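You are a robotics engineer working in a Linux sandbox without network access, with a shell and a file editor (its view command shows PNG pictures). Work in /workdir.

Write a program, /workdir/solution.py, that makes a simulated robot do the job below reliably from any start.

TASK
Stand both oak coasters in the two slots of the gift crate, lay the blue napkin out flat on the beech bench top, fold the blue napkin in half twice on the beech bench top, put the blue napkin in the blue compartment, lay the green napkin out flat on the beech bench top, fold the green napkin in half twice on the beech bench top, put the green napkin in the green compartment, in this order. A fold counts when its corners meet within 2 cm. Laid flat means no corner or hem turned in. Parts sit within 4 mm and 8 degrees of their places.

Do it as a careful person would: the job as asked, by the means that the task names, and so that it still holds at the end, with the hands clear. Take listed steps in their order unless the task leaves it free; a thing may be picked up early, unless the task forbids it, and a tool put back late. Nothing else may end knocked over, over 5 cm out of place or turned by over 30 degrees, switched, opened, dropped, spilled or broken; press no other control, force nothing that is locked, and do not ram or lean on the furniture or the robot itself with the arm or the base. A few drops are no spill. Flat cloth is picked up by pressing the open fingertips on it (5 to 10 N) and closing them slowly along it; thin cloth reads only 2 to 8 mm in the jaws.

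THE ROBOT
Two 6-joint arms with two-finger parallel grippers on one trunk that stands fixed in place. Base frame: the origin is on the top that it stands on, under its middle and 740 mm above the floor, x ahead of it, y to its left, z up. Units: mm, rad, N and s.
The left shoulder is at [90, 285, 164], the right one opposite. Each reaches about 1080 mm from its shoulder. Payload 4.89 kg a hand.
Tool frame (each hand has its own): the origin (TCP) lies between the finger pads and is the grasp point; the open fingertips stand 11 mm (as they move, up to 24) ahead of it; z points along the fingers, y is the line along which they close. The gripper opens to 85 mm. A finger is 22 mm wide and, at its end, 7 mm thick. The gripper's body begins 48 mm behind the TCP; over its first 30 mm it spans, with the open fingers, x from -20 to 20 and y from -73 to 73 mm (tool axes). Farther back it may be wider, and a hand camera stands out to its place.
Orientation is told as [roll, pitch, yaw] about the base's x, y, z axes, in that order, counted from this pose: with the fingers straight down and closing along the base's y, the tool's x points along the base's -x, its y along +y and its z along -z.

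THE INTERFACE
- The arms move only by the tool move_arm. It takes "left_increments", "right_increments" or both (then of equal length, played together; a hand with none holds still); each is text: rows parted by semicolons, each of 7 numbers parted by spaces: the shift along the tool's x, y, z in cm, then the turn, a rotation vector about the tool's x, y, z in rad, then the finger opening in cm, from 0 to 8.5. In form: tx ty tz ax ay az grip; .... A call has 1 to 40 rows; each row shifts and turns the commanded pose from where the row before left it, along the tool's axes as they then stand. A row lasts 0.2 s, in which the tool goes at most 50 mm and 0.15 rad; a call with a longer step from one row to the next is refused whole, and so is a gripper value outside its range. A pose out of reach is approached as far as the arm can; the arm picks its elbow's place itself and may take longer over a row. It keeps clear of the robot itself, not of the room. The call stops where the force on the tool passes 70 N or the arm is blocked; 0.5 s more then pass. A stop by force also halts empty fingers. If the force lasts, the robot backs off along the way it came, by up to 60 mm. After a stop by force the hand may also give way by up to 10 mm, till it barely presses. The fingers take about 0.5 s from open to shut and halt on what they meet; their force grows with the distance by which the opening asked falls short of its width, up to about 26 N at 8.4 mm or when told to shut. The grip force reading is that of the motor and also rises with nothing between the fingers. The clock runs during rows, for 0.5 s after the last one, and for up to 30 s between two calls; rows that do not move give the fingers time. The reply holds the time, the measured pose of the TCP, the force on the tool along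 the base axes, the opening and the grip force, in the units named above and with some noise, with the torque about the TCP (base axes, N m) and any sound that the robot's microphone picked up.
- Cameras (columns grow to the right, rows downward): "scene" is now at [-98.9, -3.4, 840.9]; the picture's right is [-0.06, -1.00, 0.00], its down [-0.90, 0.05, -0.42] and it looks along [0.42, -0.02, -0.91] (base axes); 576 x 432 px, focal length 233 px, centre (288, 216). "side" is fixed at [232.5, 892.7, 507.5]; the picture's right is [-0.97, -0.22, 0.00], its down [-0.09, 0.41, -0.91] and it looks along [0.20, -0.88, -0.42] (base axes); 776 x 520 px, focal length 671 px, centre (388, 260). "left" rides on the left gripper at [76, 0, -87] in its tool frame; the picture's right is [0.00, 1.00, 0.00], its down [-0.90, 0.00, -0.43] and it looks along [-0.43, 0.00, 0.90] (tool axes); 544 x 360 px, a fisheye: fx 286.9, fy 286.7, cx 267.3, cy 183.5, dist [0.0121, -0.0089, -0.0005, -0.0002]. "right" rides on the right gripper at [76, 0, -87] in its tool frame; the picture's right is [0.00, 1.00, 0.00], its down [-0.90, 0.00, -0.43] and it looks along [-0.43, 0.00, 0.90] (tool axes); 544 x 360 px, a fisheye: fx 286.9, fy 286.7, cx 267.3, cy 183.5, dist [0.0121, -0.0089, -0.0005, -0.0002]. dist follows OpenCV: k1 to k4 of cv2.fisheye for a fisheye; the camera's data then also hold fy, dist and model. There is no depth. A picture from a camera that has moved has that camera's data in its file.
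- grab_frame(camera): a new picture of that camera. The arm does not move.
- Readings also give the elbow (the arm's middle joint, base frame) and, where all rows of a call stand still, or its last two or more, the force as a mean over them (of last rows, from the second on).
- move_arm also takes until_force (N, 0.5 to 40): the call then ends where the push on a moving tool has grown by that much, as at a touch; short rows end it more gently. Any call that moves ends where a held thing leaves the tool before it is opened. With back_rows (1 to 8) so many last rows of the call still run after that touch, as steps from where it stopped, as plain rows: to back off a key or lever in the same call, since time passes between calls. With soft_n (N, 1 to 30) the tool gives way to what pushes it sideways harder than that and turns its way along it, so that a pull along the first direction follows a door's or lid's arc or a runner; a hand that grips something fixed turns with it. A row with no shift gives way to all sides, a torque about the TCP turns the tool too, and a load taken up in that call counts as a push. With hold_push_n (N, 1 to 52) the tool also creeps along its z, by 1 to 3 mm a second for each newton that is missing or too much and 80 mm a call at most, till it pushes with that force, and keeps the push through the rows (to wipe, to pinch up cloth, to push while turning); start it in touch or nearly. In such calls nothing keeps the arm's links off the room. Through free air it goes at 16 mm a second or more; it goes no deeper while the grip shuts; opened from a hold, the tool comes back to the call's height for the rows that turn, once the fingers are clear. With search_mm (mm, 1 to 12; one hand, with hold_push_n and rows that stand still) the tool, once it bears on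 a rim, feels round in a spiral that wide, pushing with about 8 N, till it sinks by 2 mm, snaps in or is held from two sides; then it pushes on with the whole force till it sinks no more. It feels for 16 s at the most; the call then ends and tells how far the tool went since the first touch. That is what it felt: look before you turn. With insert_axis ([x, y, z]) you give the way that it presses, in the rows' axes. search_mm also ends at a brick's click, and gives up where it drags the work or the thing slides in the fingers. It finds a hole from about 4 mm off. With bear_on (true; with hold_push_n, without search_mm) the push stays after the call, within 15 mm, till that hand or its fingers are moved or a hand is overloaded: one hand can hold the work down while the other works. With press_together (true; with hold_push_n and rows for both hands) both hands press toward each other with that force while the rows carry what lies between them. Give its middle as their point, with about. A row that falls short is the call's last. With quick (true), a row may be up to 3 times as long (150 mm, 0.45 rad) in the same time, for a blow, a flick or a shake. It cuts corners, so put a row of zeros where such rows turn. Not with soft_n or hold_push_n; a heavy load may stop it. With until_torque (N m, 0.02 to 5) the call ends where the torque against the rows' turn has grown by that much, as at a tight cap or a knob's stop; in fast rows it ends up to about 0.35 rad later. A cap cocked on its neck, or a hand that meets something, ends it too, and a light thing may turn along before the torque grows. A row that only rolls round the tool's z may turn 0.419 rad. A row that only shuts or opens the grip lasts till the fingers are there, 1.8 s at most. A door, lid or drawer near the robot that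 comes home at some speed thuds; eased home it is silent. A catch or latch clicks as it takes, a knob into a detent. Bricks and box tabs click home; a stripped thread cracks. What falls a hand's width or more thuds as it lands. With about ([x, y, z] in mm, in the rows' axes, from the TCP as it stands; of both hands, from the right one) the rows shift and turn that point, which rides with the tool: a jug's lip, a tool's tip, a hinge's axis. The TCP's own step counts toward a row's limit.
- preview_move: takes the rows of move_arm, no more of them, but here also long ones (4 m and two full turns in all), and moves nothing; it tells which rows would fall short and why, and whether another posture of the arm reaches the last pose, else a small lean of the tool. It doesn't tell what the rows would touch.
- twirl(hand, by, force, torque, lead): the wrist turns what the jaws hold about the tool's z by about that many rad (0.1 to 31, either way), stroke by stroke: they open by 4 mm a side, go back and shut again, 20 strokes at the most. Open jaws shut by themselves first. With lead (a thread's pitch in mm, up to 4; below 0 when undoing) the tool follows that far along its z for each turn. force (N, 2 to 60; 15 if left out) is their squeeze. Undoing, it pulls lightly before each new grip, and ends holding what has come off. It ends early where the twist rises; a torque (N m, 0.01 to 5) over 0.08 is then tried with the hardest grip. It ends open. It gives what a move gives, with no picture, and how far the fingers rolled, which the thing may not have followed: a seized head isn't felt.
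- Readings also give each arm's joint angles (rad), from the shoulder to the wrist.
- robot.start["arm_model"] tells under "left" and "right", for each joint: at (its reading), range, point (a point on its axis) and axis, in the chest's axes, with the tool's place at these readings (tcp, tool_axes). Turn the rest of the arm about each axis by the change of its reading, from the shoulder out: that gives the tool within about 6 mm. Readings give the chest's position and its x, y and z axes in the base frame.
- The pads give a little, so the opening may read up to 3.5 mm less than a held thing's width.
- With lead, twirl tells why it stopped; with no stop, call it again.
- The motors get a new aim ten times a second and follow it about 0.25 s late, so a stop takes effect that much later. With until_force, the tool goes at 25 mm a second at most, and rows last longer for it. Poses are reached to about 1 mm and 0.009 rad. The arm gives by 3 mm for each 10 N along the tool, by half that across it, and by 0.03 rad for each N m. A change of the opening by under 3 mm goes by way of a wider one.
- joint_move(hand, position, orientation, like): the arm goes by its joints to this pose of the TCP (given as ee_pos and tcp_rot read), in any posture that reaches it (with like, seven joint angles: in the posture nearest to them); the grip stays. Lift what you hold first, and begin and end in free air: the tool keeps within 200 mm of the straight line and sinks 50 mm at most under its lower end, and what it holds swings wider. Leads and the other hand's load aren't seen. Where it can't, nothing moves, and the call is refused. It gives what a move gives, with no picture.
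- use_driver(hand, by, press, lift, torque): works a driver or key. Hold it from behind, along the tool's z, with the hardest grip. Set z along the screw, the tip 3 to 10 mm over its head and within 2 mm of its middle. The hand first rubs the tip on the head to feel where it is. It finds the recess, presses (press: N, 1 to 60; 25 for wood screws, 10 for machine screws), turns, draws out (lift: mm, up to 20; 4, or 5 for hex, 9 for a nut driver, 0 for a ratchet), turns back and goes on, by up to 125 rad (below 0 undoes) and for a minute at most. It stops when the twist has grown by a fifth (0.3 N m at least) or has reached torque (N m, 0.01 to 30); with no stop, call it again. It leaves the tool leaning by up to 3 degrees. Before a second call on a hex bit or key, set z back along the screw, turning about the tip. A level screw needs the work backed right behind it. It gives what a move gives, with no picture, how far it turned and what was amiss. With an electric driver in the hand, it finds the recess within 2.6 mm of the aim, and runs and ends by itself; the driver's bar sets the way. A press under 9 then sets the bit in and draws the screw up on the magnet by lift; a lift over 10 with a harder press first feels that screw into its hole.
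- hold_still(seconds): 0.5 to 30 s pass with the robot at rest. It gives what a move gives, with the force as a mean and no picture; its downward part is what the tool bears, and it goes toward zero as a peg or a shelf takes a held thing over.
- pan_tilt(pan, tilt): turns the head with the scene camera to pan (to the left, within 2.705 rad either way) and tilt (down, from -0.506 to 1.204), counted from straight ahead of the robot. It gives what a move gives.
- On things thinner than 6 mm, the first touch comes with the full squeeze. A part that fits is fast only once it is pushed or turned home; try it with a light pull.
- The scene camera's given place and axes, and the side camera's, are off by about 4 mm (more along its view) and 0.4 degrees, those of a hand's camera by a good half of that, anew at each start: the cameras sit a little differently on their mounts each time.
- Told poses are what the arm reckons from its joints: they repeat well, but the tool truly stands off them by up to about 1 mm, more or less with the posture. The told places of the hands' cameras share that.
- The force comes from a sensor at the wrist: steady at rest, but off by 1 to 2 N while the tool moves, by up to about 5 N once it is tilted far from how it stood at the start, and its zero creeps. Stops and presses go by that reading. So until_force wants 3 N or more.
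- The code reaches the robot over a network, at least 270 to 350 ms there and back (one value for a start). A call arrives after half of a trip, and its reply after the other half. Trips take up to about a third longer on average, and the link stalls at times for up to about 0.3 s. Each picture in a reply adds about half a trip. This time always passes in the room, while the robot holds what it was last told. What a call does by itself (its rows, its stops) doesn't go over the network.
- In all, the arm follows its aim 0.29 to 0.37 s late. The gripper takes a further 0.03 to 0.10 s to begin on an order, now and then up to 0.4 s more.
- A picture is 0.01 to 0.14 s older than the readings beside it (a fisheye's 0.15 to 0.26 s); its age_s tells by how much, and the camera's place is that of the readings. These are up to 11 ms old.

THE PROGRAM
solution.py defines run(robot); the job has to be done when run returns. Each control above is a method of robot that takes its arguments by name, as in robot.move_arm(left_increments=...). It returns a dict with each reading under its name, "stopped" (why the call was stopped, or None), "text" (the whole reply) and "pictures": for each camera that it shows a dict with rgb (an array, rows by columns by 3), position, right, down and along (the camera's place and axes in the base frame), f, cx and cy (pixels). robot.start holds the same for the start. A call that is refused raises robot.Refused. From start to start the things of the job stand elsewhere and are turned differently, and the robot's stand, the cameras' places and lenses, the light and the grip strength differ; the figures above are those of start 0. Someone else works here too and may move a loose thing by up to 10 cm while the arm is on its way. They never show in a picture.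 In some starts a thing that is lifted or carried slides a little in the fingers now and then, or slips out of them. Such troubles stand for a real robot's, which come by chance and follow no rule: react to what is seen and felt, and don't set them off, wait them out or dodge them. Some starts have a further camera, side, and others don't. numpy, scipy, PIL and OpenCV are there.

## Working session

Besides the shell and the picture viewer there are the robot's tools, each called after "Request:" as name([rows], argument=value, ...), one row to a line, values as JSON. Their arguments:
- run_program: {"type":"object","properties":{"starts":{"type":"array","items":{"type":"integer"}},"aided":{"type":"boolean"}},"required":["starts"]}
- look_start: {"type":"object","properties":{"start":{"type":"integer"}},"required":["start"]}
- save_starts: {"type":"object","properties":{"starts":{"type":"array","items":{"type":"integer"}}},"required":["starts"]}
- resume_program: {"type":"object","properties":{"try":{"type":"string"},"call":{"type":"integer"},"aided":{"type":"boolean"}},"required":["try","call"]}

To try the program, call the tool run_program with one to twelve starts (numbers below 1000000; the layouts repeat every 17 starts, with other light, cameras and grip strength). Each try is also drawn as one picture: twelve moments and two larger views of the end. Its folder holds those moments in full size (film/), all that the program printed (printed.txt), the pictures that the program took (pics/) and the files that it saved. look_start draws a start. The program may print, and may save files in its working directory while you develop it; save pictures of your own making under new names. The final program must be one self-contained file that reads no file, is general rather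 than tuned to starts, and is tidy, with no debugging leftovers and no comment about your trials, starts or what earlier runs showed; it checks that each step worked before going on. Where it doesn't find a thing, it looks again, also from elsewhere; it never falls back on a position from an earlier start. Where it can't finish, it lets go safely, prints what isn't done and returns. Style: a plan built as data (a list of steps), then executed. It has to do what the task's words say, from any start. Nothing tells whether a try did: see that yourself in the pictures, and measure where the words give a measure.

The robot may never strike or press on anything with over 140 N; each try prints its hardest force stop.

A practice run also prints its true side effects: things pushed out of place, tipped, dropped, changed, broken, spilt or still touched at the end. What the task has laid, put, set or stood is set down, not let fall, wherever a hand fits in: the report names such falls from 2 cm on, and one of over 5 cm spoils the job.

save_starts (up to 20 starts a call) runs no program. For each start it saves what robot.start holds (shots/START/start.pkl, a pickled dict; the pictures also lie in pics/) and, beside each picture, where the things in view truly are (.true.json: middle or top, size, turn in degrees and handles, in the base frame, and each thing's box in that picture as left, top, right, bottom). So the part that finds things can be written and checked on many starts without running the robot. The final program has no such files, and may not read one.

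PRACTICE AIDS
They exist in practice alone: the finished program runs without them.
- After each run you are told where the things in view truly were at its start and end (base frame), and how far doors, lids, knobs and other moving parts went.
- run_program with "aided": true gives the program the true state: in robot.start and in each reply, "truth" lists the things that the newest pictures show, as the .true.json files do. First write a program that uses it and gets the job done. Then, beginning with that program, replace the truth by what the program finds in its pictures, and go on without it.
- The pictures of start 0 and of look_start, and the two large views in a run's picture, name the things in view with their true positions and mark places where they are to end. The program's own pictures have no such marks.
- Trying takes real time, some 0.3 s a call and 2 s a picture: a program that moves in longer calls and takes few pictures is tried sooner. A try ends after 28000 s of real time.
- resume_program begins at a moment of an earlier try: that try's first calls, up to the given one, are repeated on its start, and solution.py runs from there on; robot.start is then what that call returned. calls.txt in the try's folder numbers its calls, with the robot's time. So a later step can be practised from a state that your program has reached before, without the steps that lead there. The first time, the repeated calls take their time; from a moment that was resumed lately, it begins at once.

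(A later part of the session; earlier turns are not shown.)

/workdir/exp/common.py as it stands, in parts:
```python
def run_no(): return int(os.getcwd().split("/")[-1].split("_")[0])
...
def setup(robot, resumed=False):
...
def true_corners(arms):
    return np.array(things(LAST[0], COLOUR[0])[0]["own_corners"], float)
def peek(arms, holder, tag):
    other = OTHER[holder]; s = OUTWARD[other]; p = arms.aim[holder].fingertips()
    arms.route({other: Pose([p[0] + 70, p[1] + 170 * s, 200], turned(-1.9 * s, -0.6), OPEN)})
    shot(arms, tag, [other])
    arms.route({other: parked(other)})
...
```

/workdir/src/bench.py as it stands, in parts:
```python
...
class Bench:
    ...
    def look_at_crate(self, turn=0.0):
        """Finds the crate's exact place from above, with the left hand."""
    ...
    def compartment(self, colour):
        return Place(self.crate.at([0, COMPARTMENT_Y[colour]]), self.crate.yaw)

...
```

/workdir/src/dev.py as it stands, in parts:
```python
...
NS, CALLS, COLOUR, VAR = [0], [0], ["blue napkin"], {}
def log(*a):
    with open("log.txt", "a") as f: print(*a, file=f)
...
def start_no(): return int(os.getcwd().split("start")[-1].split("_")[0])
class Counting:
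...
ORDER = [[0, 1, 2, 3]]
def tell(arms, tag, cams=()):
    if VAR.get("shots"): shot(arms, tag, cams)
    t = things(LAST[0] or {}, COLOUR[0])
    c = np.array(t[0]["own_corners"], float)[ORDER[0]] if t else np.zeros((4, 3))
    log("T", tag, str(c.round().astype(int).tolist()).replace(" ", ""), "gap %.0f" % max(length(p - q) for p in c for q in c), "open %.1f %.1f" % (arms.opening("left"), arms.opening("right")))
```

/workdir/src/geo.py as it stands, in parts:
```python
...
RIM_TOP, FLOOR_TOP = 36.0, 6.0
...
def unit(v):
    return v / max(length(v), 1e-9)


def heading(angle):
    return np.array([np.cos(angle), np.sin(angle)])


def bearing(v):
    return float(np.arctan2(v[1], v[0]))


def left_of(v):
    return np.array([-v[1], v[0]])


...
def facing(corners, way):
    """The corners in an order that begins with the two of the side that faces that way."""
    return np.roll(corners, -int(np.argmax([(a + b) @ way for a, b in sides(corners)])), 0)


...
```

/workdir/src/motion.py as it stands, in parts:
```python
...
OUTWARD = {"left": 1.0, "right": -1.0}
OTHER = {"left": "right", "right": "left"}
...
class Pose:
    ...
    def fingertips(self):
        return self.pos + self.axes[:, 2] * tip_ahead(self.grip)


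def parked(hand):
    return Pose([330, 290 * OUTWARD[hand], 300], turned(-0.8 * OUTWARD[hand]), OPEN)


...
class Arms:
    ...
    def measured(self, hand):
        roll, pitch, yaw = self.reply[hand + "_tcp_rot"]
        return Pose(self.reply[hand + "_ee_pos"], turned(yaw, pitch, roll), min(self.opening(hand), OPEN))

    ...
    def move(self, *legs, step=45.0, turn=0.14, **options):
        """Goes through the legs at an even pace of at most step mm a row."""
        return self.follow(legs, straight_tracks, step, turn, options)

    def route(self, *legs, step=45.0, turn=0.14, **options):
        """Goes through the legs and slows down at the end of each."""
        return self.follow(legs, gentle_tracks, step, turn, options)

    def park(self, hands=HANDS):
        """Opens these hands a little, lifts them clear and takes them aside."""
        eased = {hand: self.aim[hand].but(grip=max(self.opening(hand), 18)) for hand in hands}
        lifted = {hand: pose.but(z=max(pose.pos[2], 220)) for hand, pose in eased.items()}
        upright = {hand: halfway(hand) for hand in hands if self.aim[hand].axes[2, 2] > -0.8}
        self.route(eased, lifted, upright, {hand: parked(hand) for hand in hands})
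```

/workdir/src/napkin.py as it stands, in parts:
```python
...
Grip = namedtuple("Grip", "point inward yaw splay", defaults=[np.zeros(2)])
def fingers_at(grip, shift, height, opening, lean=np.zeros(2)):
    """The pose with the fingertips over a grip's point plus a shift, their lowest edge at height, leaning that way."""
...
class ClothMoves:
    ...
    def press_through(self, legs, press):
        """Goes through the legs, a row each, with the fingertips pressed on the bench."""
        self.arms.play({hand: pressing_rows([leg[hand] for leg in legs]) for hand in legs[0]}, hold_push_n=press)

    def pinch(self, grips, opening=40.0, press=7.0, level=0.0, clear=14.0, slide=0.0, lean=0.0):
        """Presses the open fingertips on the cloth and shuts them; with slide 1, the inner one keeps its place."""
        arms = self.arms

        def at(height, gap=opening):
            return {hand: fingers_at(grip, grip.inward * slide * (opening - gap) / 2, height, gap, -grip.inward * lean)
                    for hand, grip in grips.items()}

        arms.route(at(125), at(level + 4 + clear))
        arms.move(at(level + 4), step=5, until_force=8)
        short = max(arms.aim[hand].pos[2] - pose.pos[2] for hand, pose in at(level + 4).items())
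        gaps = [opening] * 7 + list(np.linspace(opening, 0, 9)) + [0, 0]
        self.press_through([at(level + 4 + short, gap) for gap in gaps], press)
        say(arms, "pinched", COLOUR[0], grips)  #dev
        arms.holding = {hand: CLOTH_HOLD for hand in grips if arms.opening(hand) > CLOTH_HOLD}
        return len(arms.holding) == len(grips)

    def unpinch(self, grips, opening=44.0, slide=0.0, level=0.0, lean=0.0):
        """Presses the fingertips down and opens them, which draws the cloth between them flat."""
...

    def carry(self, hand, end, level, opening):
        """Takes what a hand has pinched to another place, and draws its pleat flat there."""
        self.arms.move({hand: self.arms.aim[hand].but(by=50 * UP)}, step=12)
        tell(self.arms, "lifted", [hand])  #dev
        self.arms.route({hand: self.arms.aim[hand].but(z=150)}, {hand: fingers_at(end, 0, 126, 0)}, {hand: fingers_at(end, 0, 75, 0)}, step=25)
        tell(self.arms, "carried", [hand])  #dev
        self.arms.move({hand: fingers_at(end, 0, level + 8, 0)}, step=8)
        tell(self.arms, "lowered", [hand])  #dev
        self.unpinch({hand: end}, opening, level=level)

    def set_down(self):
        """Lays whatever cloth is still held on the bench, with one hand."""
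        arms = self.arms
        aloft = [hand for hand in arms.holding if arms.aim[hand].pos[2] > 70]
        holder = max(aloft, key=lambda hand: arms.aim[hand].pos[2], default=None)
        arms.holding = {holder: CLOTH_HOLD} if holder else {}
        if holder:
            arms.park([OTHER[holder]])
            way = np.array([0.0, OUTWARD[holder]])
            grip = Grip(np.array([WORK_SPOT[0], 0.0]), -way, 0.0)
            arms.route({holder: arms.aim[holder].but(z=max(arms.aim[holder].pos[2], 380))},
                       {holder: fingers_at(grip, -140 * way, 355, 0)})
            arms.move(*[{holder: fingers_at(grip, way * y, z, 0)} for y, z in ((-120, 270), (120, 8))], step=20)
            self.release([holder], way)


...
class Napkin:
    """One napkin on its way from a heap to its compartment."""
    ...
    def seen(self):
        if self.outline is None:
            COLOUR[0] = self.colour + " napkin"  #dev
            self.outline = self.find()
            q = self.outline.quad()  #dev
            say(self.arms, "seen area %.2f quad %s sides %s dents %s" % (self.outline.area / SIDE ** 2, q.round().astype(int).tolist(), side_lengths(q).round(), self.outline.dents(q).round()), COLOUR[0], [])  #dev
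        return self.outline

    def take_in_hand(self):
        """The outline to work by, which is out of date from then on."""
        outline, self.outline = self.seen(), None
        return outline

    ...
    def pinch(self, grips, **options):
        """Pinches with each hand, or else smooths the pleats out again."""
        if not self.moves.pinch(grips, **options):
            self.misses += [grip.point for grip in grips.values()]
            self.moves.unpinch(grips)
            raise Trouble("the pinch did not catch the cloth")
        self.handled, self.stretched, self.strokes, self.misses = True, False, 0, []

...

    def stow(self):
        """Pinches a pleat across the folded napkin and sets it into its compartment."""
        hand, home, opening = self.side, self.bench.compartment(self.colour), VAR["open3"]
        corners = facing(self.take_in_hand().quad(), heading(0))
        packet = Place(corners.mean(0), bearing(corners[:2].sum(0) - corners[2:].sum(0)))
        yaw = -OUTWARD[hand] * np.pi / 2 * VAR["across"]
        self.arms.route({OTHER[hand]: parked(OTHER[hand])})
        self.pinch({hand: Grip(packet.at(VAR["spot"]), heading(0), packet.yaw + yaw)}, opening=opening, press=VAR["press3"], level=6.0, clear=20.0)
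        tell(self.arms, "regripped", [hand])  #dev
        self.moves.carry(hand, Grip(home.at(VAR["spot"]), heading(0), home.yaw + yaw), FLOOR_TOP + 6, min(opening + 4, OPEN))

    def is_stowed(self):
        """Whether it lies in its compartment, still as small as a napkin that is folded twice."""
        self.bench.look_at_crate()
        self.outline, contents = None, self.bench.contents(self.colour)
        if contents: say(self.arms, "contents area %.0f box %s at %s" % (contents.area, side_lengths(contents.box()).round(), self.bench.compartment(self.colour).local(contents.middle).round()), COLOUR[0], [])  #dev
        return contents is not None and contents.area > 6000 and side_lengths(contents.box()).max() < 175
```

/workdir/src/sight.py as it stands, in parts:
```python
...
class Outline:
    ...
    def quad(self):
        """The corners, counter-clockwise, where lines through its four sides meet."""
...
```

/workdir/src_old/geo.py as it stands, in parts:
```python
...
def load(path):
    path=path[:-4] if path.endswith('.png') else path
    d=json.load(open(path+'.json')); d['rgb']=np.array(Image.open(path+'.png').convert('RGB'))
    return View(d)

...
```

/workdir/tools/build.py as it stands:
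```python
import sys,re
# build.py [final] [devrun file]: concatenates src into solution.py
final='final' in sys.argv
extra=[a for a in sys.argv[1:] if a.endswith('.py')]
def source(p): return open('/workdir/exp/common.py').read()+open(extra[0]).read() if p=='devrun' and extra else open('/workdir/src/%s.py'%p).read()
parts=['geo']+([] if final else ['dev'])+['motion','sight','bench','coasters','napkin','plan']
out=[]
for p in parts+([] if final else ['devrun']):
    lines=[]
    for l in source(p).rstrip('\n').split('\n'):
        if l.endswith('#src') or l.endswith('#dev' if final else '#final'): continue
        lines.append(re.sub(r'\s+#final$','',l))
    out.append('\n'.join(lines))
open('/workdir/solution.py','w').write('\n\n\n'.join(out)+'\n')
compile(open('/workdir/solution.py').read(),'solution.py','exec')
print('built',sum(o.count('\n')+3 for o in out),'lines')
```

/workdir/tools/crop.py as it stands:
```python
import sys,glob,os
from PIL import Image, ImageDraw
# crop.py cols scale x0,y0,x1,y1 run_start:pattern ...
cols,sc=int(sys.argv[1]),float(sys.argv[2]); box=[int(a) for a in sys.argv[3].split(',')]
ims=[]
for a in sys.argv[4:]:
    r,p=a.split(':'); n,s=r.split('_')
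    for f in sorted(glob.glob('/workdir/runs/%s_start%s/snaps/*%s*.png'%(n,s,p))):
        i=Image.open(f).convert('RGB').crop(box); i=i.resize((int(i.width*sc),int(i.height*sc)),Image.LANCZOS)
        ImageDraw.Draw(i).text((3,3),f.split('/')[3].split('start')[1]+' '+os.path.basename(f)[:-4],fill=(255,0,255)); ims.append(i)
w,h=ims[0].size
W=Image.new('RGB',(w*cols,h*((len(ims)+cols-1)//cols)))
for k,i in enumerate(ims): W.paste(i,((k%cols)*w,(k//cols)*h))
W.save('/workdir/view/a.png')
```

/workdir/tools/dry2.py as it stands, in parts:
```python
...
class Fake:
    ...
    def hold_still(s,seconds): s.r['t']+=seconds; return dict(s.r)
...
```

View /workdir/view/a.png

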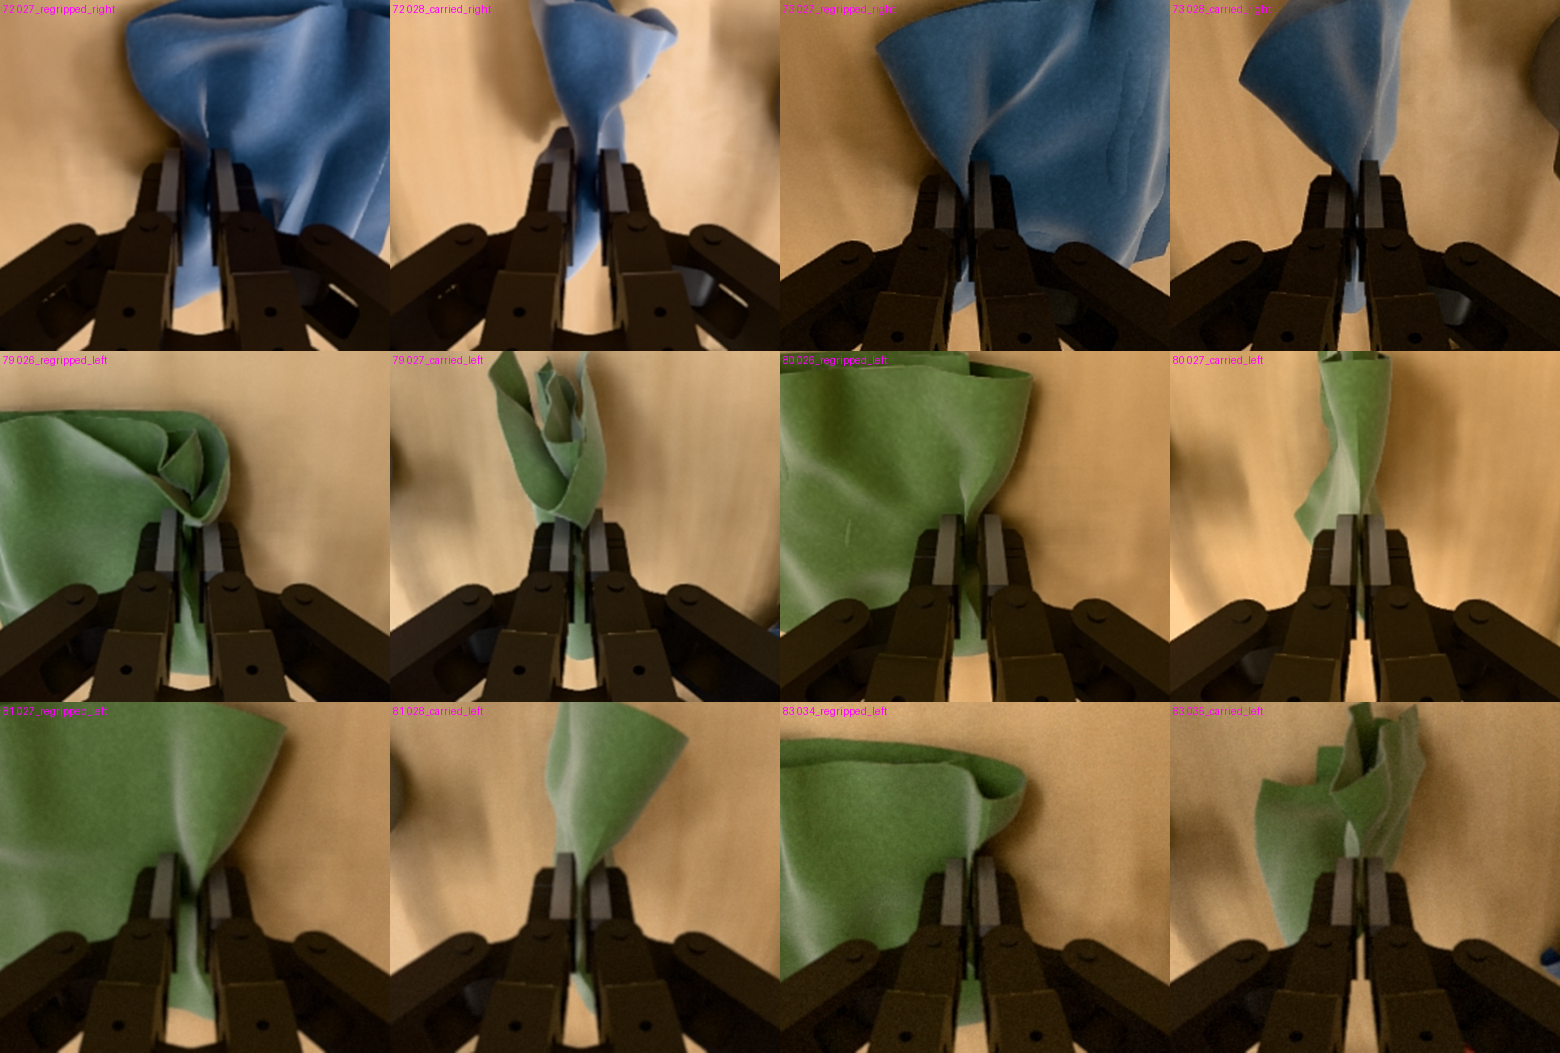

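```bash
cd /workdir
cp src/napkin.py src_old/napkin_042.py
python3 - <<'EOF'
import re
s=open('/workdir/src/napkin.py').read()
a=s.index('    def carry(self'); b=s.index('    def set_down(self')
s=s[:a]+'''    def carry_into(self, hand, start, end):
        """Lifts a folded napkin by the edge that is pinched and draws it over the crate's rim on to the floor."""
        def at(grip, back, height, gap=0.0):
            return {hand: fingers_at(grip, grip.inward * back, height, gap)}

        self.arms.move(at(start, 3, 25), at(start, 25, 80), at(start, 45, 135), step=12)
        tell(self.arms, "lifted", [hand])  #dev
        self.arms.route(at(start, 60, 215), at(end, VAR["into"][0][0], 215), at(end, *VAR["into"][0]), step=30)
        tell(self.arms, "carried", [hand])  #dev
        if VAR.get("peek"): peek(self.arms, hand, "hang")  #dev
        self.arms.move(*[at(end, *point) for point in VAR["into"][1:]], at(end, 0, FLOOR_TOP + 7), step=12)
        tell(self.arms, "lowered", [hand])  #dev
        self.unpinch({hand: end}, 26, slide=1.0, level=FLOOR_TOP + 2)

'''+s[b:]
a=s.index('    def stow(self'); b=s.index('    def is_stowed(self')
s=s[:a]+'''    def stow(self):
        """Takes the folded napkin by the middle of its last fold and lays it into its compartment."""
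        hand, home, bite = self.side, self.bench.compartment(self.colour), VAR["bite"]
        _, _, left, right = facing(self.take_in_hand().quad(), heading(0))
        inward, opening = left_of(unit(right - left)), bite + 10
        yaw = -OUTWARD[hand] * np.pi / 2
        grip = Grip((left + right) / 2 + (bite - opening / 2) * inward + VAR["toward"] * unit(right - left), inward, bearing(inward) + yaw)
        self.arms.route({OTHER[hand]: parked(OTHER[hand])})
        self.pinch({hand: grip}, opening=opening, press=VAR["press3"], level=0.0, clear=25.0, slide=1.0, lean=VAR["scoop"])
        tell(self.arms, "regripped", [hand])  #dev
        self.moves.carry_into(hand, grip._replace(point=grip.point + inward * opening / 2),
                              Grip(home.at([bite - VAR["home"], -VAR["toward"]]), heading(home.yaw), home.yaw + yaw))

'''+s[b:]
s=s.replace('''        gaps = [opening] * 7 + list(np.linspace(opening, 0, 9)) + [0, 0]
''','''        if VAR.get("feel"):  #dev
            self.press_through([at(level + 4 + short, opening)] * 12, press)  #dev
            r = arms.robot.hold_still(seconds=0.5)  #dev
            for h in grips: log("feel", h, np.round(r[h + "_wrist_force"], 1), r[h + "_ft_torque"], "tips", arms.measured(h).fingertips(), "want", at(0)[h].fingertips())  #dev
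        gaps = [opening] * 7 + list(np.linspace(opening, 0, 9)) + [0, 0]
''')
open('/workdir/src/napkin.py','w').write(s)
EOF
cat > exp/e43.py <<'EOF'
BASE = dict(shots=True, bite=30.0, toward=0.0, press3=9.0, scoop=0.03, home=72.0, feel=True, peek=False,
            into=[(165, 150), (160, 110), (80, 90), (35, 48), (10, 22)])
def order_corners(arms):
    c = true_corners(arms); ORDER[0] = [0, 1, 2, 3]
def run(robot):
    robot = Counting(robot); VAR.update(BASE)
    VAR.update(json.load(open("/workdir/exp/var.json")))
    arms, bench, moves, nap, act = setup(robot, True)
    try:
        src = open("/workdir/runs/%s_start%d/log.txt" % (VAR["from"], start_no())).read()
        e = [float(x) for x in re.search(r"camera error \[(.*?)\]", src)[1].split()]
        bench.camera_error = np.array([-e[0], e[1], 0.0])
        nap = Napkin(moves, VAR["colour"]); nap.handled = True; COLOUR[0] = VAR["colour"] + " napkin"
        nap.seen()
        was = np.array(eval(re.findall(r"T quartered (\S+)", src)[VAR["colour"] == "green"]), float); c = true_corners(arms)
        ORDER[0] = list(min(__import__("itertools").permutations(range(4)), key=lambda p: np.abs(c[list(p)] - was).sum()))
        tell(arms, "quartered")
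        try: nap.stow()
        except Trouble as e: log("TROUBLE", e); arms.park()
        bench.look_at_crate(); tell(arms, "stowed")
    except Exception: log("CRASH", traceback.format_exc()[-900:]); print("crash")
EOF
echo '{"from":"042","colour":"blue"}' > exp/var.json; python3 tools/build.py exp/e43.py; grep -n "def facing" -A8 src/geo.py; sed -n 40,48p runs/042_start88/log.txt | cut -c1-220
```

```text
built 1540 lines
91:def facing(corners, way):
92-    """The corners in an order that begins with the two of the side that faces that way."""
93-    return np.roll(corners, -int(np.argmax([(a + b) @ way for a, b in sides(corners)])), 0)
94-
95-
96-class Place:
97-    """A middle and a turn on the bench; score tells how well a picture bore it out."""
98-
99-    def __init__(self, middle, yaw, score=0.0):
T opened [[270,59,10],[316,74,8],[363,66,5],[363,70,6]] gap 94 open 18.4 18.4
seen area 0.24 quad [[257, -47], [379, -52], [385, 71], [262, 78]] sides [122. 124. 123. 125.] dents [1. 2. 3. 3.] t 266.7  TRUE [([[377,66,14],[384,69,15],[384,72,7],[384,69,5]],0.26,17.0)]
T turned [[377,66,14],[384,69,15],[384,69,5],[384,72,7]] gap 12 open 85.3 85.3
ACT iron napkin t 266.7 call 103
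unpinched t 278.2 L [318, 54, 20] o70.6 f[-2, 0, 4] R [311, -30, 21] o70.6 f[-2, -1, 3] TRUE [([[381,63,23],[384,67,15],[384,69,7],[385,67,6]],0.25,23.0)]
seen area 0.25 quad [[259, -50], [381, -57], [386, 68], [262, 74]] sides [122. 125. 125. 125.] dents [2. 2. 4. 4.] t 288.0  TRUE [([[384,63,20],[384,67,15],[384,69,7],[384,68,6]],0.25,20.0)]
T quartered [[384,63,20],[384,67,15],[384,68,6],[384,69,7]] gap 15 open 85.0 84.2
ACT put napkin t 288.0 call 112
pinched t 303.0 R [335, 20, 26] o1.4 f[2, -1, 8] TRUE [([[351,52,40],[383,66,18],[384,69,7],[384,67,6]],0.23,40.0)]
```

Request:
resume_program(try="042_start88", call=112, aided=true)

```text
start 88: the program ran to its end; ended at 342 s after 23 calls; force stops 0; side effects: none; picture: runs/043_start88/film.png
truly, at the start (base frame, mm): oak coaster middle [473.0, 341.0, 53.0], turned -27.0 degrees; oak coaster middle [498.0, 391.0, 53.0], turned -27.0 degrees; blue napkin middle [455.0, -378.0, 21.0], its own corners [[453.0, -402.0, 1.0], [529.0, -397.0, 2.0], [520.0, -364.0, 9.0], [360.0, -345.0, 1.0]], 23% lying open; beech bench top top [325.0, -125.0, 0.0], turned -90.0 degrees; blue compartment top [475.0, -233.0, 6.0], turned 0.0 degrees; green napkin middle [488.0, 168.0, 20.0], its own corners [[496.0, 161.0, 1.0], [556.0, 159.0, 10.0], [562.0, 140.0, 1.0], [394.0, 210.0, 12.0]], 21% lying open; green compartment top [475.0, -17.0, 6.0], turned 0.0 degrees; light switch rocker middle [735.0, 200.0, 403.0], turned to 7.0 degrees (shut -7.0, open 7.0); coaster holder middle [485.0, 366.0, 12.0], turned -27.0 degrees; plywood gift crate middle [475.0, -125.0, 18.0], turned 0.0 degrees; folded teal t-shirt middle [522.0, -616.0, 30.0], turned -89.0 degrees; folded teal t-shirt middle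 [525.0, -614.0, 10.0], turned -91.0 degrees; yellow t-shirt middle [270.0, 300.0, 33.0], its own corners (two of the hem, then the upper outer ends) [[306.0, 387.0, 2.0], [179.0, 286.0, 2.0], [253.0, 263.0, 1.0], [357.0, 339.0, 1.0]], the middle of its top edge [317.0, 230.0, 10.0], 21% lying open; red t-shirt middle [270.0, -551.0, 34.0], its own corners (two of the hem, then the upper outer ends) [[357.0, -586.0, 2.0], [258.0, -459.0, 2.0], [233.0, -534.0, 1.0], [309.0, -637.0, 1.0]], the middle of its top edge [200.0, -597.0, 10.0], 21% lying open
truly, at the end (base frame, mm): oak coaster middle [473.0, 341.0, 53.0], turned -27.0 degrees; oak coaster middle [498.0, 391.0, 53.0], turned -27.0 degrees; blue napkin middle [484.0, -236.0, 9.0], its own corners [[532.0, -175.0, 11.0], [549.0, -181.0, 14.0], [549.0, -179.0, 13.0], [548.0, -180.0, 11.0]], 26% lying open; beech bench top top [325.0, -125.0, 0.0], turned -90.0 degrees; blue compartment top [475.0, -233.0, 6.0], turned 0.0 degrees; green napkin middle [488.0, 168.0, 20.0], its own corners [[496.0, 161.0, 1.0], [556.0, 159.0, 10.0], [562.0, 140.0, 1.0], [394.0, 210.0, 12.0]], 21% lying open; green compartment top [475.0, -17.0, 6.0], turned 0.0 degrees; plywood gift crate middle [475.0, -125.0, 18.0], turned 0.0 degrees; red t-shirt middle [270.0, -551.0, 34.0], its own corners (two of the hem, then the upper outer ends) [[357.0, -586.0, 2.0], [258.0, -459.0, 2.0], [233.0, -534.0, 1.0], [309.0, -637.0, 1.0]], the middle of its top edge [200.0, -597.0, 10.0], 21% lying open; folded teal t-shirt middle [522.0, -616.0, 30.0], turned -89.0 degrees; folded teal t-shirt middle [525.0, -614.0, 10.0], turned -91.0 degrees
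truly, parts that move: light switch rocker turns from -7 (shut) to 7 (open) degrees: 7 at the start, 7 to 7 on the way, 7 at the end
```

```bash
cd /workdir; cut -c1-230 runs/043_start88/log.txt; python3 tools/crop.py 3 1.0 0,0,544,360 043_88:00
```

```text
seen area 0.25 quad [[259, -51], [381, -57], [386, 68], [261, 75]] sides [122. 125. 125. 125.] dents [3. 3. 4. 4.] t 293.0  TRUE [([[384,63,20],[384,67,15],[384,69,7],[384,68,6]],0.25,20.0)]
T quartered [[384,63,20],[384,67,15],[384,68,6],[384,69,7]] gap 15 open 85.0 84.2
feel right [-1.5  0.3 11.1] [0.01, -0.19, -0.01] tips [272.   12.    0.4] want [270.4  12.    0.8]
pinched t 311.7 R [289, 11, 26] o2.5 f[-2, -2, 8] TRUE [([[383,64,18],[384,68,13],[384,69,5],[385,67,4]],0.21,26.0)]
T regripped [[383,64,18],[384,68,13],[385,67,4],[384,69,5]] gap 14 open 85.0 2.5
T lifted [[353,73,40],[353,66,18],[319,57,15],[324,59,13]] gap 45 open 85.0 2.5
T carried [[615,-171,56],[617,-178,34],[581,-187,31],[586,-185,29]] gap 45 open 85.0 2.5
T lowered [[531,-174,11],[549,-181,15],[548,-180,12],[549,-180,14]] gap 20 open 85.0 2.5
unpinched t 334.9 R [420, -234, 32] o26.6 f[2, -2, 4] TRUE [([[531,-174,11],[549,-181,14],[549,-179,13],[548,-180,12]],0.26,26.0)]
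crate [ 474.8 -124.9] -0.3 deg, scores 1.41 0.84 true [([475.0, -125.0, 18.0], 0.0, 0)]
T stowed [[532,-175,11],[549,-181,14],[548,-180,11],[549,-179,13]] gap 18 open 85.0 82.8
```

View /workdir/view/a.png

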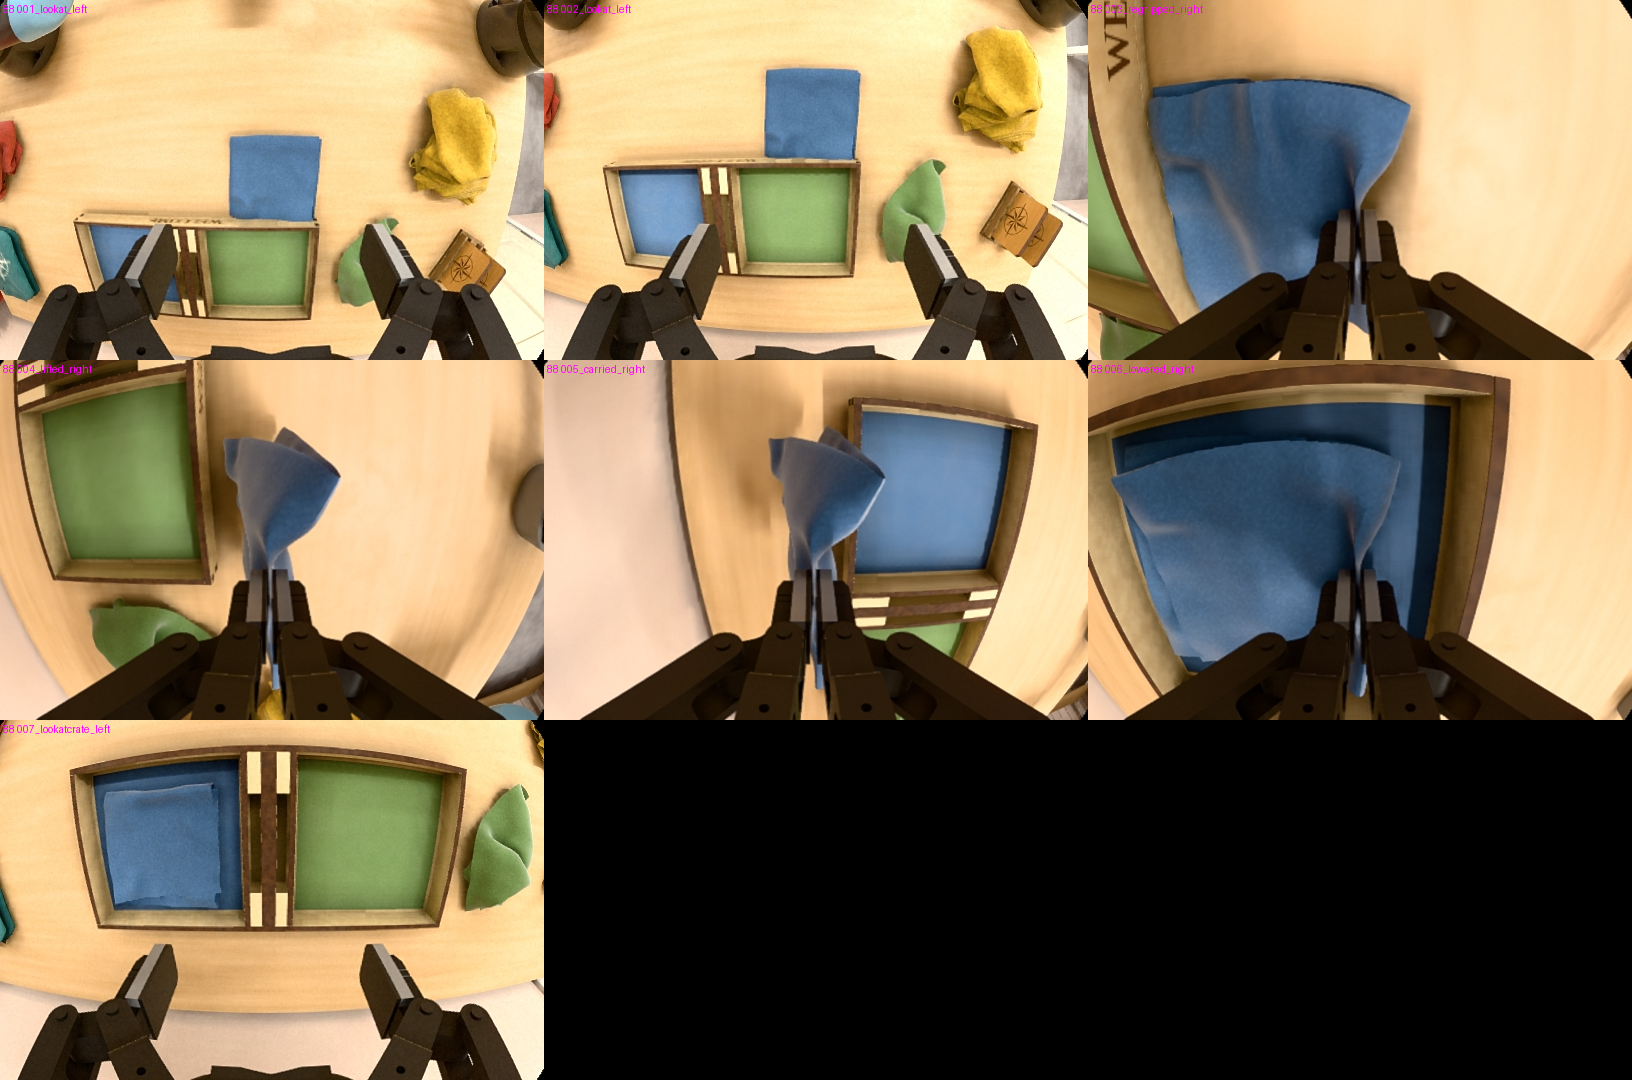

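```bash
cd /workdir
python3 - <<'EOF'
s=open('/workdir/src/napkin.py').read()
s=s.replace('''clear=14.0, slide=0.0, lean=0.0):
        """Presses the open fingertips on the cloth and shuts them; with slide 1, the inner one keeps its place."""
        arms = self.arms

        def at(height, gap=opening):
''','''clear=14.0, slide=0.0, drop=0.0):
        """Presses the open fingertips on the cloth and shuts them; with slide 1, the inner one keeps its place."""
        arms = self.arms

        def at(height, gap=opening):
            lean = drop / (max(gap, 12) + 7)
''')
s=s.replace('lean=VAR["scoop"])','drop=VAR["drop"])').replace('self.unpinch({hand: end}, 26, slide=1.0','self.unpinch({hand: end}, max(VAR["bite"] - 6, 16), slide=1.0')
open('/workdir/src/napkin.py','w').write(s)
s=open('/workdir/exp/e43.py').read()
s=s.replace('scoop=0.03, home=72.0','drop=1.4, home=75.0').replace('''    VAR.update(json.load(open("/workdir/exp/var.json")))
''','''    V = json.load(open("/workdir/exp/var.json")); VAR.update(V); VAR.update(V["runs"][str(run_no())]); log("VAR", V["runs"][str(run_no())])
''')
open('/workdir/exp/e43.py','w').write(s)
EOF
echo '{"from":"042","colour":"blue","runs":{"44":{"bite":21,"drop":1.4},"45":{"bite":30,"drop":2.6},"46":{"bite":43,"drop":2.2}}}' > exp/var.json; python3 tools/build.py exp/e43.py
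```

```text
built 1541 lines
```

Request:
resume_program(try="042_start88", call=112, aided=true)

```text
start 88: the program ran to its end; ended at 347 s after 23 calls; force stops 0; side effects: none; picture: runs/044_start88/film.png
truly, at the start (base frame, mm): oak coaster middle [473.0, 341.0, 53.0], turned -27.0 degrees; oak coaster middle [498.0, 391.0, 53.0], turned -27.0 degrees; blue napkin middle [455.0, -378.0, 21.0], its own corners [[453.0, -402.0, 1.0], [529.0, -397.0, 2.0], [520.0, -364.0, 9.0], [360.0, -345.0, 1.0]], 23% lying open; beech bench top top [325.0, -125.0, 0.0], turned -90.0 degrees; blue compartment top [475.0, -233.0, 6.0], turned 0.0 degrees; green napkin middle [488.0, 168.0, 20.0], its own corners [[496.0, 161.0, 1.0], [556.0, 159.0, 10.0], [562.0, 140.0, 1.0], [394.0, 210.0, 12.0]], 21% lying open; green compartment top [475.0, -17.0, 6.0], turned 0.0 degrees; light switch rocker middle [735.0, 200.0, 403.0], turned to 7.0 degrees (shut -7.0, open 7.0); coaster holder middle [485.0, 366.0, 12.0], turned -27.0 degrees; plywood gift crate middle [475.0, -125.0, 18.0], turned 0.0 degrees; folded teal t-shirt middle [522.0, -616.0, 30.0], turned -89.0 degrees; folded teal t-shirt middle [525.0, -614.0, 10.0], turned -91.0 degrees; yellow t-shirt middle [270.0, 300.0, 33.0], its own corners (two of the hem, then the upper outer ends) [[306.0, 387.0, 2.0], [179.0, 286.0, 2.0], [253.0, 263.0, 1.0], [357.0, 339.0, 1.0]], the middle of its top edge [317.0, 230.0, 10.0], 21% lying open; red t-shirt middle [270.0, -551.0, 34.0], its own corners (two of the hem, then the upper outer ends) [[357.0, -586.0, 2.0], [258.0, -459.0, 2.0], [233.0, -534.0, 1.0], [309.0, -637.0, 1.0]], the middle of its top edge [200.0, -597.0, 10.0], 21%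 lying open
truly, at the end (base frame, mm): oak coaster middle [473.0, 341.0, 53.0], turned -27.0 degrees; oak coaster middle [498.0, 391.0, 53.0], turned -27.0 degrees; blue napkin middle [475.0, -233.0, 9.0], its own corners [[519.0, -166.0, 12.0], [538.0, -173.0, 13.0], [541.0, -176.0, 13.0], [537.0, -179.0, 10.0]], 27% lying open; beech bench top top [325.0, -125.0, 0.0], turned -90.0 degrees; blue compartment top [475.0, -233.0, 6.0], turned 0.0 degrees; green napkin middle [488.0, 168.0, 20.0], its own corners [[496.0, 161.0, 1.0], [556.0, 159.0, 10.0], [562.0, 140.0, 1.0], [394.0, 210.0, 12.0]], 21% lying open; green compartment top [475.0, -17.0, 6.0], turned 0.0 degrees; plywood gift crate middle [475.0, -125.0, 18.0], turned 0.0 degrees; red t-shirt middle [270.0, -551.0, 34.0], its own corners (two of the hem, then the upper outer ends) [[357.0, -586.0, 2.0], [258.0, -459.0, 2.0], [233.0, -534.0, 1.0], [309.0, -637.0, 1.0]], the middle of its top edge [200.0, -597.0, 10.0], 21% lying open; folded teal t-shirt middle [522.0, -616.0, 30.0], turned -89.0 degrees; folded teal t-shirt middle [525.0, -614.0, 10.0], turned -91.0 degrees
truly, parts that move: light switch rocker turns from -7 (shut) to 7 (open) degrees: 7 at the start, 7 to 7 on the way, 7 at the end
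```

Request:
resume_program(try="042_start88", call=112, aided=true)

```text
start 88: the program ran to its end; ended at 343 s after 23 calls; force stops 0; side effects: none; picture: runs/045_start88/film.png
truly, at the start (base frame, mm): oak coaster middle [473.0, 341.0, 53.0], turned -27.0 degrees; oak coaster middle [498.0, 391.0, 53.0], turned -27.0 degrees; blue napkin middle [455.0, -378.0, 21.0], its own corners [[453.0, -402.0, 1.0], [529.0, -397.0, 2.0], [520.0, -364.0, 9.0], [360.0, -345.0, 1.0]], 23% lying open; beech bench top top [325.0, -125.0, 0.0], turned -90.0 degrees; blue compartment top [475.0, -233.0, 6.0], turned 0.0 degrees; green napkin middle [488.0, 168.0, 20.0], its own corners [[496.0, 161.0, 1.0], [556.0, 159.0, 10.0], [562.0, 140.0, 1.0], [394.0, 210.0, 12.0]], 21% lying open; green compartment top [475.0, -17.0, 6.0], turned 0.0 degrees; light switch rocker middle [735.0, 200.0, 403.0], turned to 7.0 degrees (shut -7.0, open 7.0); coaster holder middle [485.0, 366.0, 12.0], turned -27.0 degrees; plywood gift crate middle [475.0, -125.0, 18.0], turned 0.0 degrees; folded teal t-shirt middle [522.0, -616.0, 30.0], turned -89.0 degrees; folded teal t-shirt middle [525.0, -614.0, 10.0], turned -91.0 degrees; yellow t-shirt middle [270.0, 300.0, 33.0], its own corners (two of the hem, then the upper outer ends) [[306.0, 387.0, 2.0], [179.0, 286.0, 2.0], [253.0, 263.0, 1.0], [357.0, 339.0, 1.0]], the middle of its top edge [317.0, 230.0, 10.0], 21% lying open; red t-shirt middle [270.0, -551.0, 34.0], its own corners (two of the hem, then the upper outer ends) [[357.0, -586.0, 2.0], [258.0, -459.0, 2.0], [233.0, -534.0, 1.0], [309.0, -637.0, 1.0]], the middle of its top edge [200.0, -597.0, 10.0], 21% lying open
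truly, at the end (base frame, mm): oak coaster middle [473.0, 341.0, 53.0], turned -27.0 degrees; oak coaster middle [498.0, 391.0, 53.0], turned -27.0 degrees; blue napkin middle [472.0, -238.0, 10.0], its own corners [[523.0, -181.0, 13.0], [541.0, -187.0, 14.0], [539.0, -181.0, 13.0], [537.0, -181.0, 11.0]], 26% lying open; beech bench top top [325.0, -125.0, 0.0], turned -90.0 degrees; blue compartment top [475.0, -233.0, 6.0], turned 0.0 degrees; green napkin middle [488.0, 168.0, 20.0], its own corners [[496.0, 161.0, 1.0], [556.0, 159.0, 10.0], [562.0, 140.0, 1.0], [394.0, 210.0, 12.0]], 21% lying open; green compartment top [475.0, -17.0, 6.0], turned 0.0 degrees; plywood gift crate middle [475.0, -125.0, 18.0], turned 0.0 degrees; red t-shirt middle [270.0, -551.0, 34.0], its own corners (two of the hem, then the upper outer ends) [[357.0, -586.0, 2.0], [258.0, -459.0, 2.0], [233.0, -534.0, 1.0], [309.0, -637.0, 1.0]], the middle of its top edge [200.0, -597.0, 10.0], 21% lying open; folded teal t-shirt middle [522.0, -616.0, 30.0], turned -89.0 degrees; folded teal t-shirt middle [525.0, -614.0, 10.0], turned -91.0 degrees
truly, parts that move: light switch rocker turns from -7 (shut) to 7 (open) degrees: 7 at the start, 7 to 7 on the way, 7 at the end
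```

Request:
resume_program(try="042_start88", call=112, aided=true)

```text
start 88: the program ran to its end; ended at 342 s after 23 calls; force stops 0; side effects: none; picture: runs/046_start88/film.png
truly, at the start (base frame, mm): oak coaster middle [473.0, 341.0, 53.0], turned -27.0 degrees; oak coaster middle [498.0, 391.0, 53.0], turned -27.0 degrees; blue napkin middle [455.0, -378.0, 21.0], its own corners [[453.0, -402.0, 1.0], [529.0, -397.0, 2.0], [520.0, -364.0, 9.0], [360.0, -345.0, 1.0]], 23% lying open; beech bench top top [325.0, -125.0, 0.0], turned -90.0 degrees; blue compartment top [475.0, -233.0, 6.0], turned 0.0 degrees; green napkin middle [488.0, 168.0, 20.0], its own corners [[496.0, 161.0, 1.0], [556.0, 159.0, 10.0], [562.0, 140.0, 1.0], [394.0, 210.0, 12.0]], 21% lying open; green compartment top [475.0, -17.0, 6.0], turned 0.0 degrees; light switch rocker middle [735.0, 200.0, 403.0], turned to 7.0 degrees (shut -7.0, open 7.0); coaster holder middle [485.0, 366.0, 12.0], turned -27.0 degrees; plywood gift crate middle [475.0, -125.0, 18.0], turned 0.0 degrees; folded teal t-shirt middle [522.0, -616.0, 30.0], turned -89.0 degrees; folded teal t-shirt middle [525.0, -614.0, 10.0], turned -91.0 degrees; yellow t-shirt middle [270.0, 300.0, 33.0], its own corners (two of the hem, then the upper outer ends) [[306.0, 387.0, 2.0], [179.0, 286.0, 2.0], [253.0, 263.0, 1.0], [357.0, 339.0, 1.0]], the middle of its top edge [317.0, 230.0, 10.0], 21% lying open; red t-shirt middle [270.0, -551.0, 34.0], its own corners (two of the hem, then the upper outer ends) [[357.0, -586.0, 2.0], [258.0, -459.0, 2.0], [233.0, -534.0, 1.0], [309.0, -637.0, 1.0]], the middle of its top edge [200.0, -597.0, 10.0], 21% lying open
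truly, at the end (base frame, mm): oak coaster middle [473.0, 341.0, 53.0], turned -27.0 degrees; oak coaster middle [498.0, 391.0, 53.0], turned -27.0 degrees; blue napkin middle [475.0, -236.0, 10.0], its own corners [[526.0, -176.0, 11.0], [541.0, -180.0, 10.0], [529.0, -171.0, 9.0], [530.0, -175.0, 9.0]], 25% lying open; beech bench top top [325.0, -125.0, 0.0], turned -90.0 degrees; blue compartment top [475.0, -233.0, 6.0], turned 0.0 degrees; green napkin middle [488.0, 168.0, 20.0], its own corners [[496.0, 161.0, 1.0], [556.0, 159.0, 10.0], [562.0, 140.0, 1.0], [394.0, 210.0, 12.0]], 21% lying open; green compartment top [475.0, -17.0, 6.0], turned 0.0 degrees; plywood gift crate middle [475.0, -125.0, 18.0], turned 0.0 degrees; red t-shirt middle [270.0, -551.0, 34.0], its own corners (two of the hem, then the upper outer ends) [[357.0, -586.0, 2.0], [258.0, -459.0, 2.0], [233.0, -534.0, 1.0], [309.0, -637.0, 1.0]], the middle of its top edge [200.0, -597.0, 10.0], 21% lying open; folded teal t-shirt middle [522.0, -616.0, 30.0], turned -89.0 degrees; folded teal t-shirt middle [525.0, -614.0, 10.0], turned -91.0 degrees
truly, parts that move: light switch rocker turns from -7 (shut) to 7 (open) degrees: 7 at the start, 7 to 7 on the way, 7 at the end
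```

```bash
cd /workdir; grep -h -E "^(VAR|T |feel|TROU|CRASH|STOP)" runs/04[456]_start88/log.txt | grep -v -E "quartered|carried" | cut -c1-130
```

```text
VAR {'bite': 21, 'drop': 1.4}
feel right [0.2 0.5 8.2] [0.1, -0.12, 0.03] tips [267.3  12.2   0.4] want [266.   11.9   0.8]
T regripped [[383,64,18],[384,68,13],[385,66,5],[384,69,6]] gap 13 open 85.0 4.7
T lifted [[344,71,39],[343,63,16],[320,62,16],[327,65,12]] gap 34 open 85.0 4.0
T lowered [[517,-166,12],[538,-173,15],[538,-179,10],[541,-176,13]] gap 26 open 85.0 4.0
T stowed [[519,-166,12],[538,-173,13],[537,-179,10],[541,-176,13]] gap 24 open 85.0 85.3
VAR {'bite': 30, 'drop': 2.6}
feel right [-0.8 -2.4  9.4] [-0.03, 0.18, 0.05] tips [271.9  11.8   0.6] want [270.5  11.9   1.5]
T regripped [[383,64,18],[384,68,10],[385,67,4],[384,69,5]] gap 14 open 85.0 8.6
T lifted [[362,61,43],[362,59,20],[329,61,20],[337,62,15]] gap 40 open 85.0 2.9
T lowered [[528,-179,13],[546,-186,16],[542,-180,11],[544,-180,13]] gap 20 open 85.0 3.2
T stowed [[523,-181,13],[541,-187,14],[537,-181,11],[539,-181,13]] gap 19 open 85.0 85.3
VAR {'bite': 43, 'drop': 2.2}
feel right [-0.8 -2.1  9. ] [-0.04, 0.13, 0.05] tips [277.4  12.3   0.5] want [277.1  11.9   1.2]
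T regripped [[384,67,14],[384,70,6],[384,70,5],[384,72,6]] gap 9 open 85.0 9.4
T lifted [[379,67,51],[378,58,37],[351,63,40],[361,67,41]] gap 30 open 85.0 9.4
T lowered [[534,-179,15],[545,-182,14],[536,-178,10],[534,-173,10]] gap 15 open 85.0 9.4
T stowed [[526,-176,11],[541,-180,10],[530,-175,9],[529,-171,9]] gap 16 open 85.0 82.8
```

```bash
cd /workdir; python3 tools/crop.py 4 1.1 40,20,420,300 044_88:00[3467] 046_88:00[3467]; grep -h "^unp" runs/04[456]_start88/log.txt | cut -c1-200
```

```text
unpinched t 339.7 R [416, -233, 32] o16.6 f[1, -2, 4] TRUE [([[517,-165,12],[538,-173,14],[541,-176,13],[537,-179,10]],0.26,30.0)]
unpinched t 335.6 R [420, -233, 32] o24.1 f[2, -1, 5] TRUE [([[523,-181,13],[541,-187,14],[539,-181,13],[537,-181,11]],0.26,26.0)]
unpinched t 334.8 R [425, -234, 30] o38.2 f[3, -1, 4] TRUE [([[526,-176,12],[541,-179,11],[529,-171,9],[530,-175,9]],0.25,27.0)]
```

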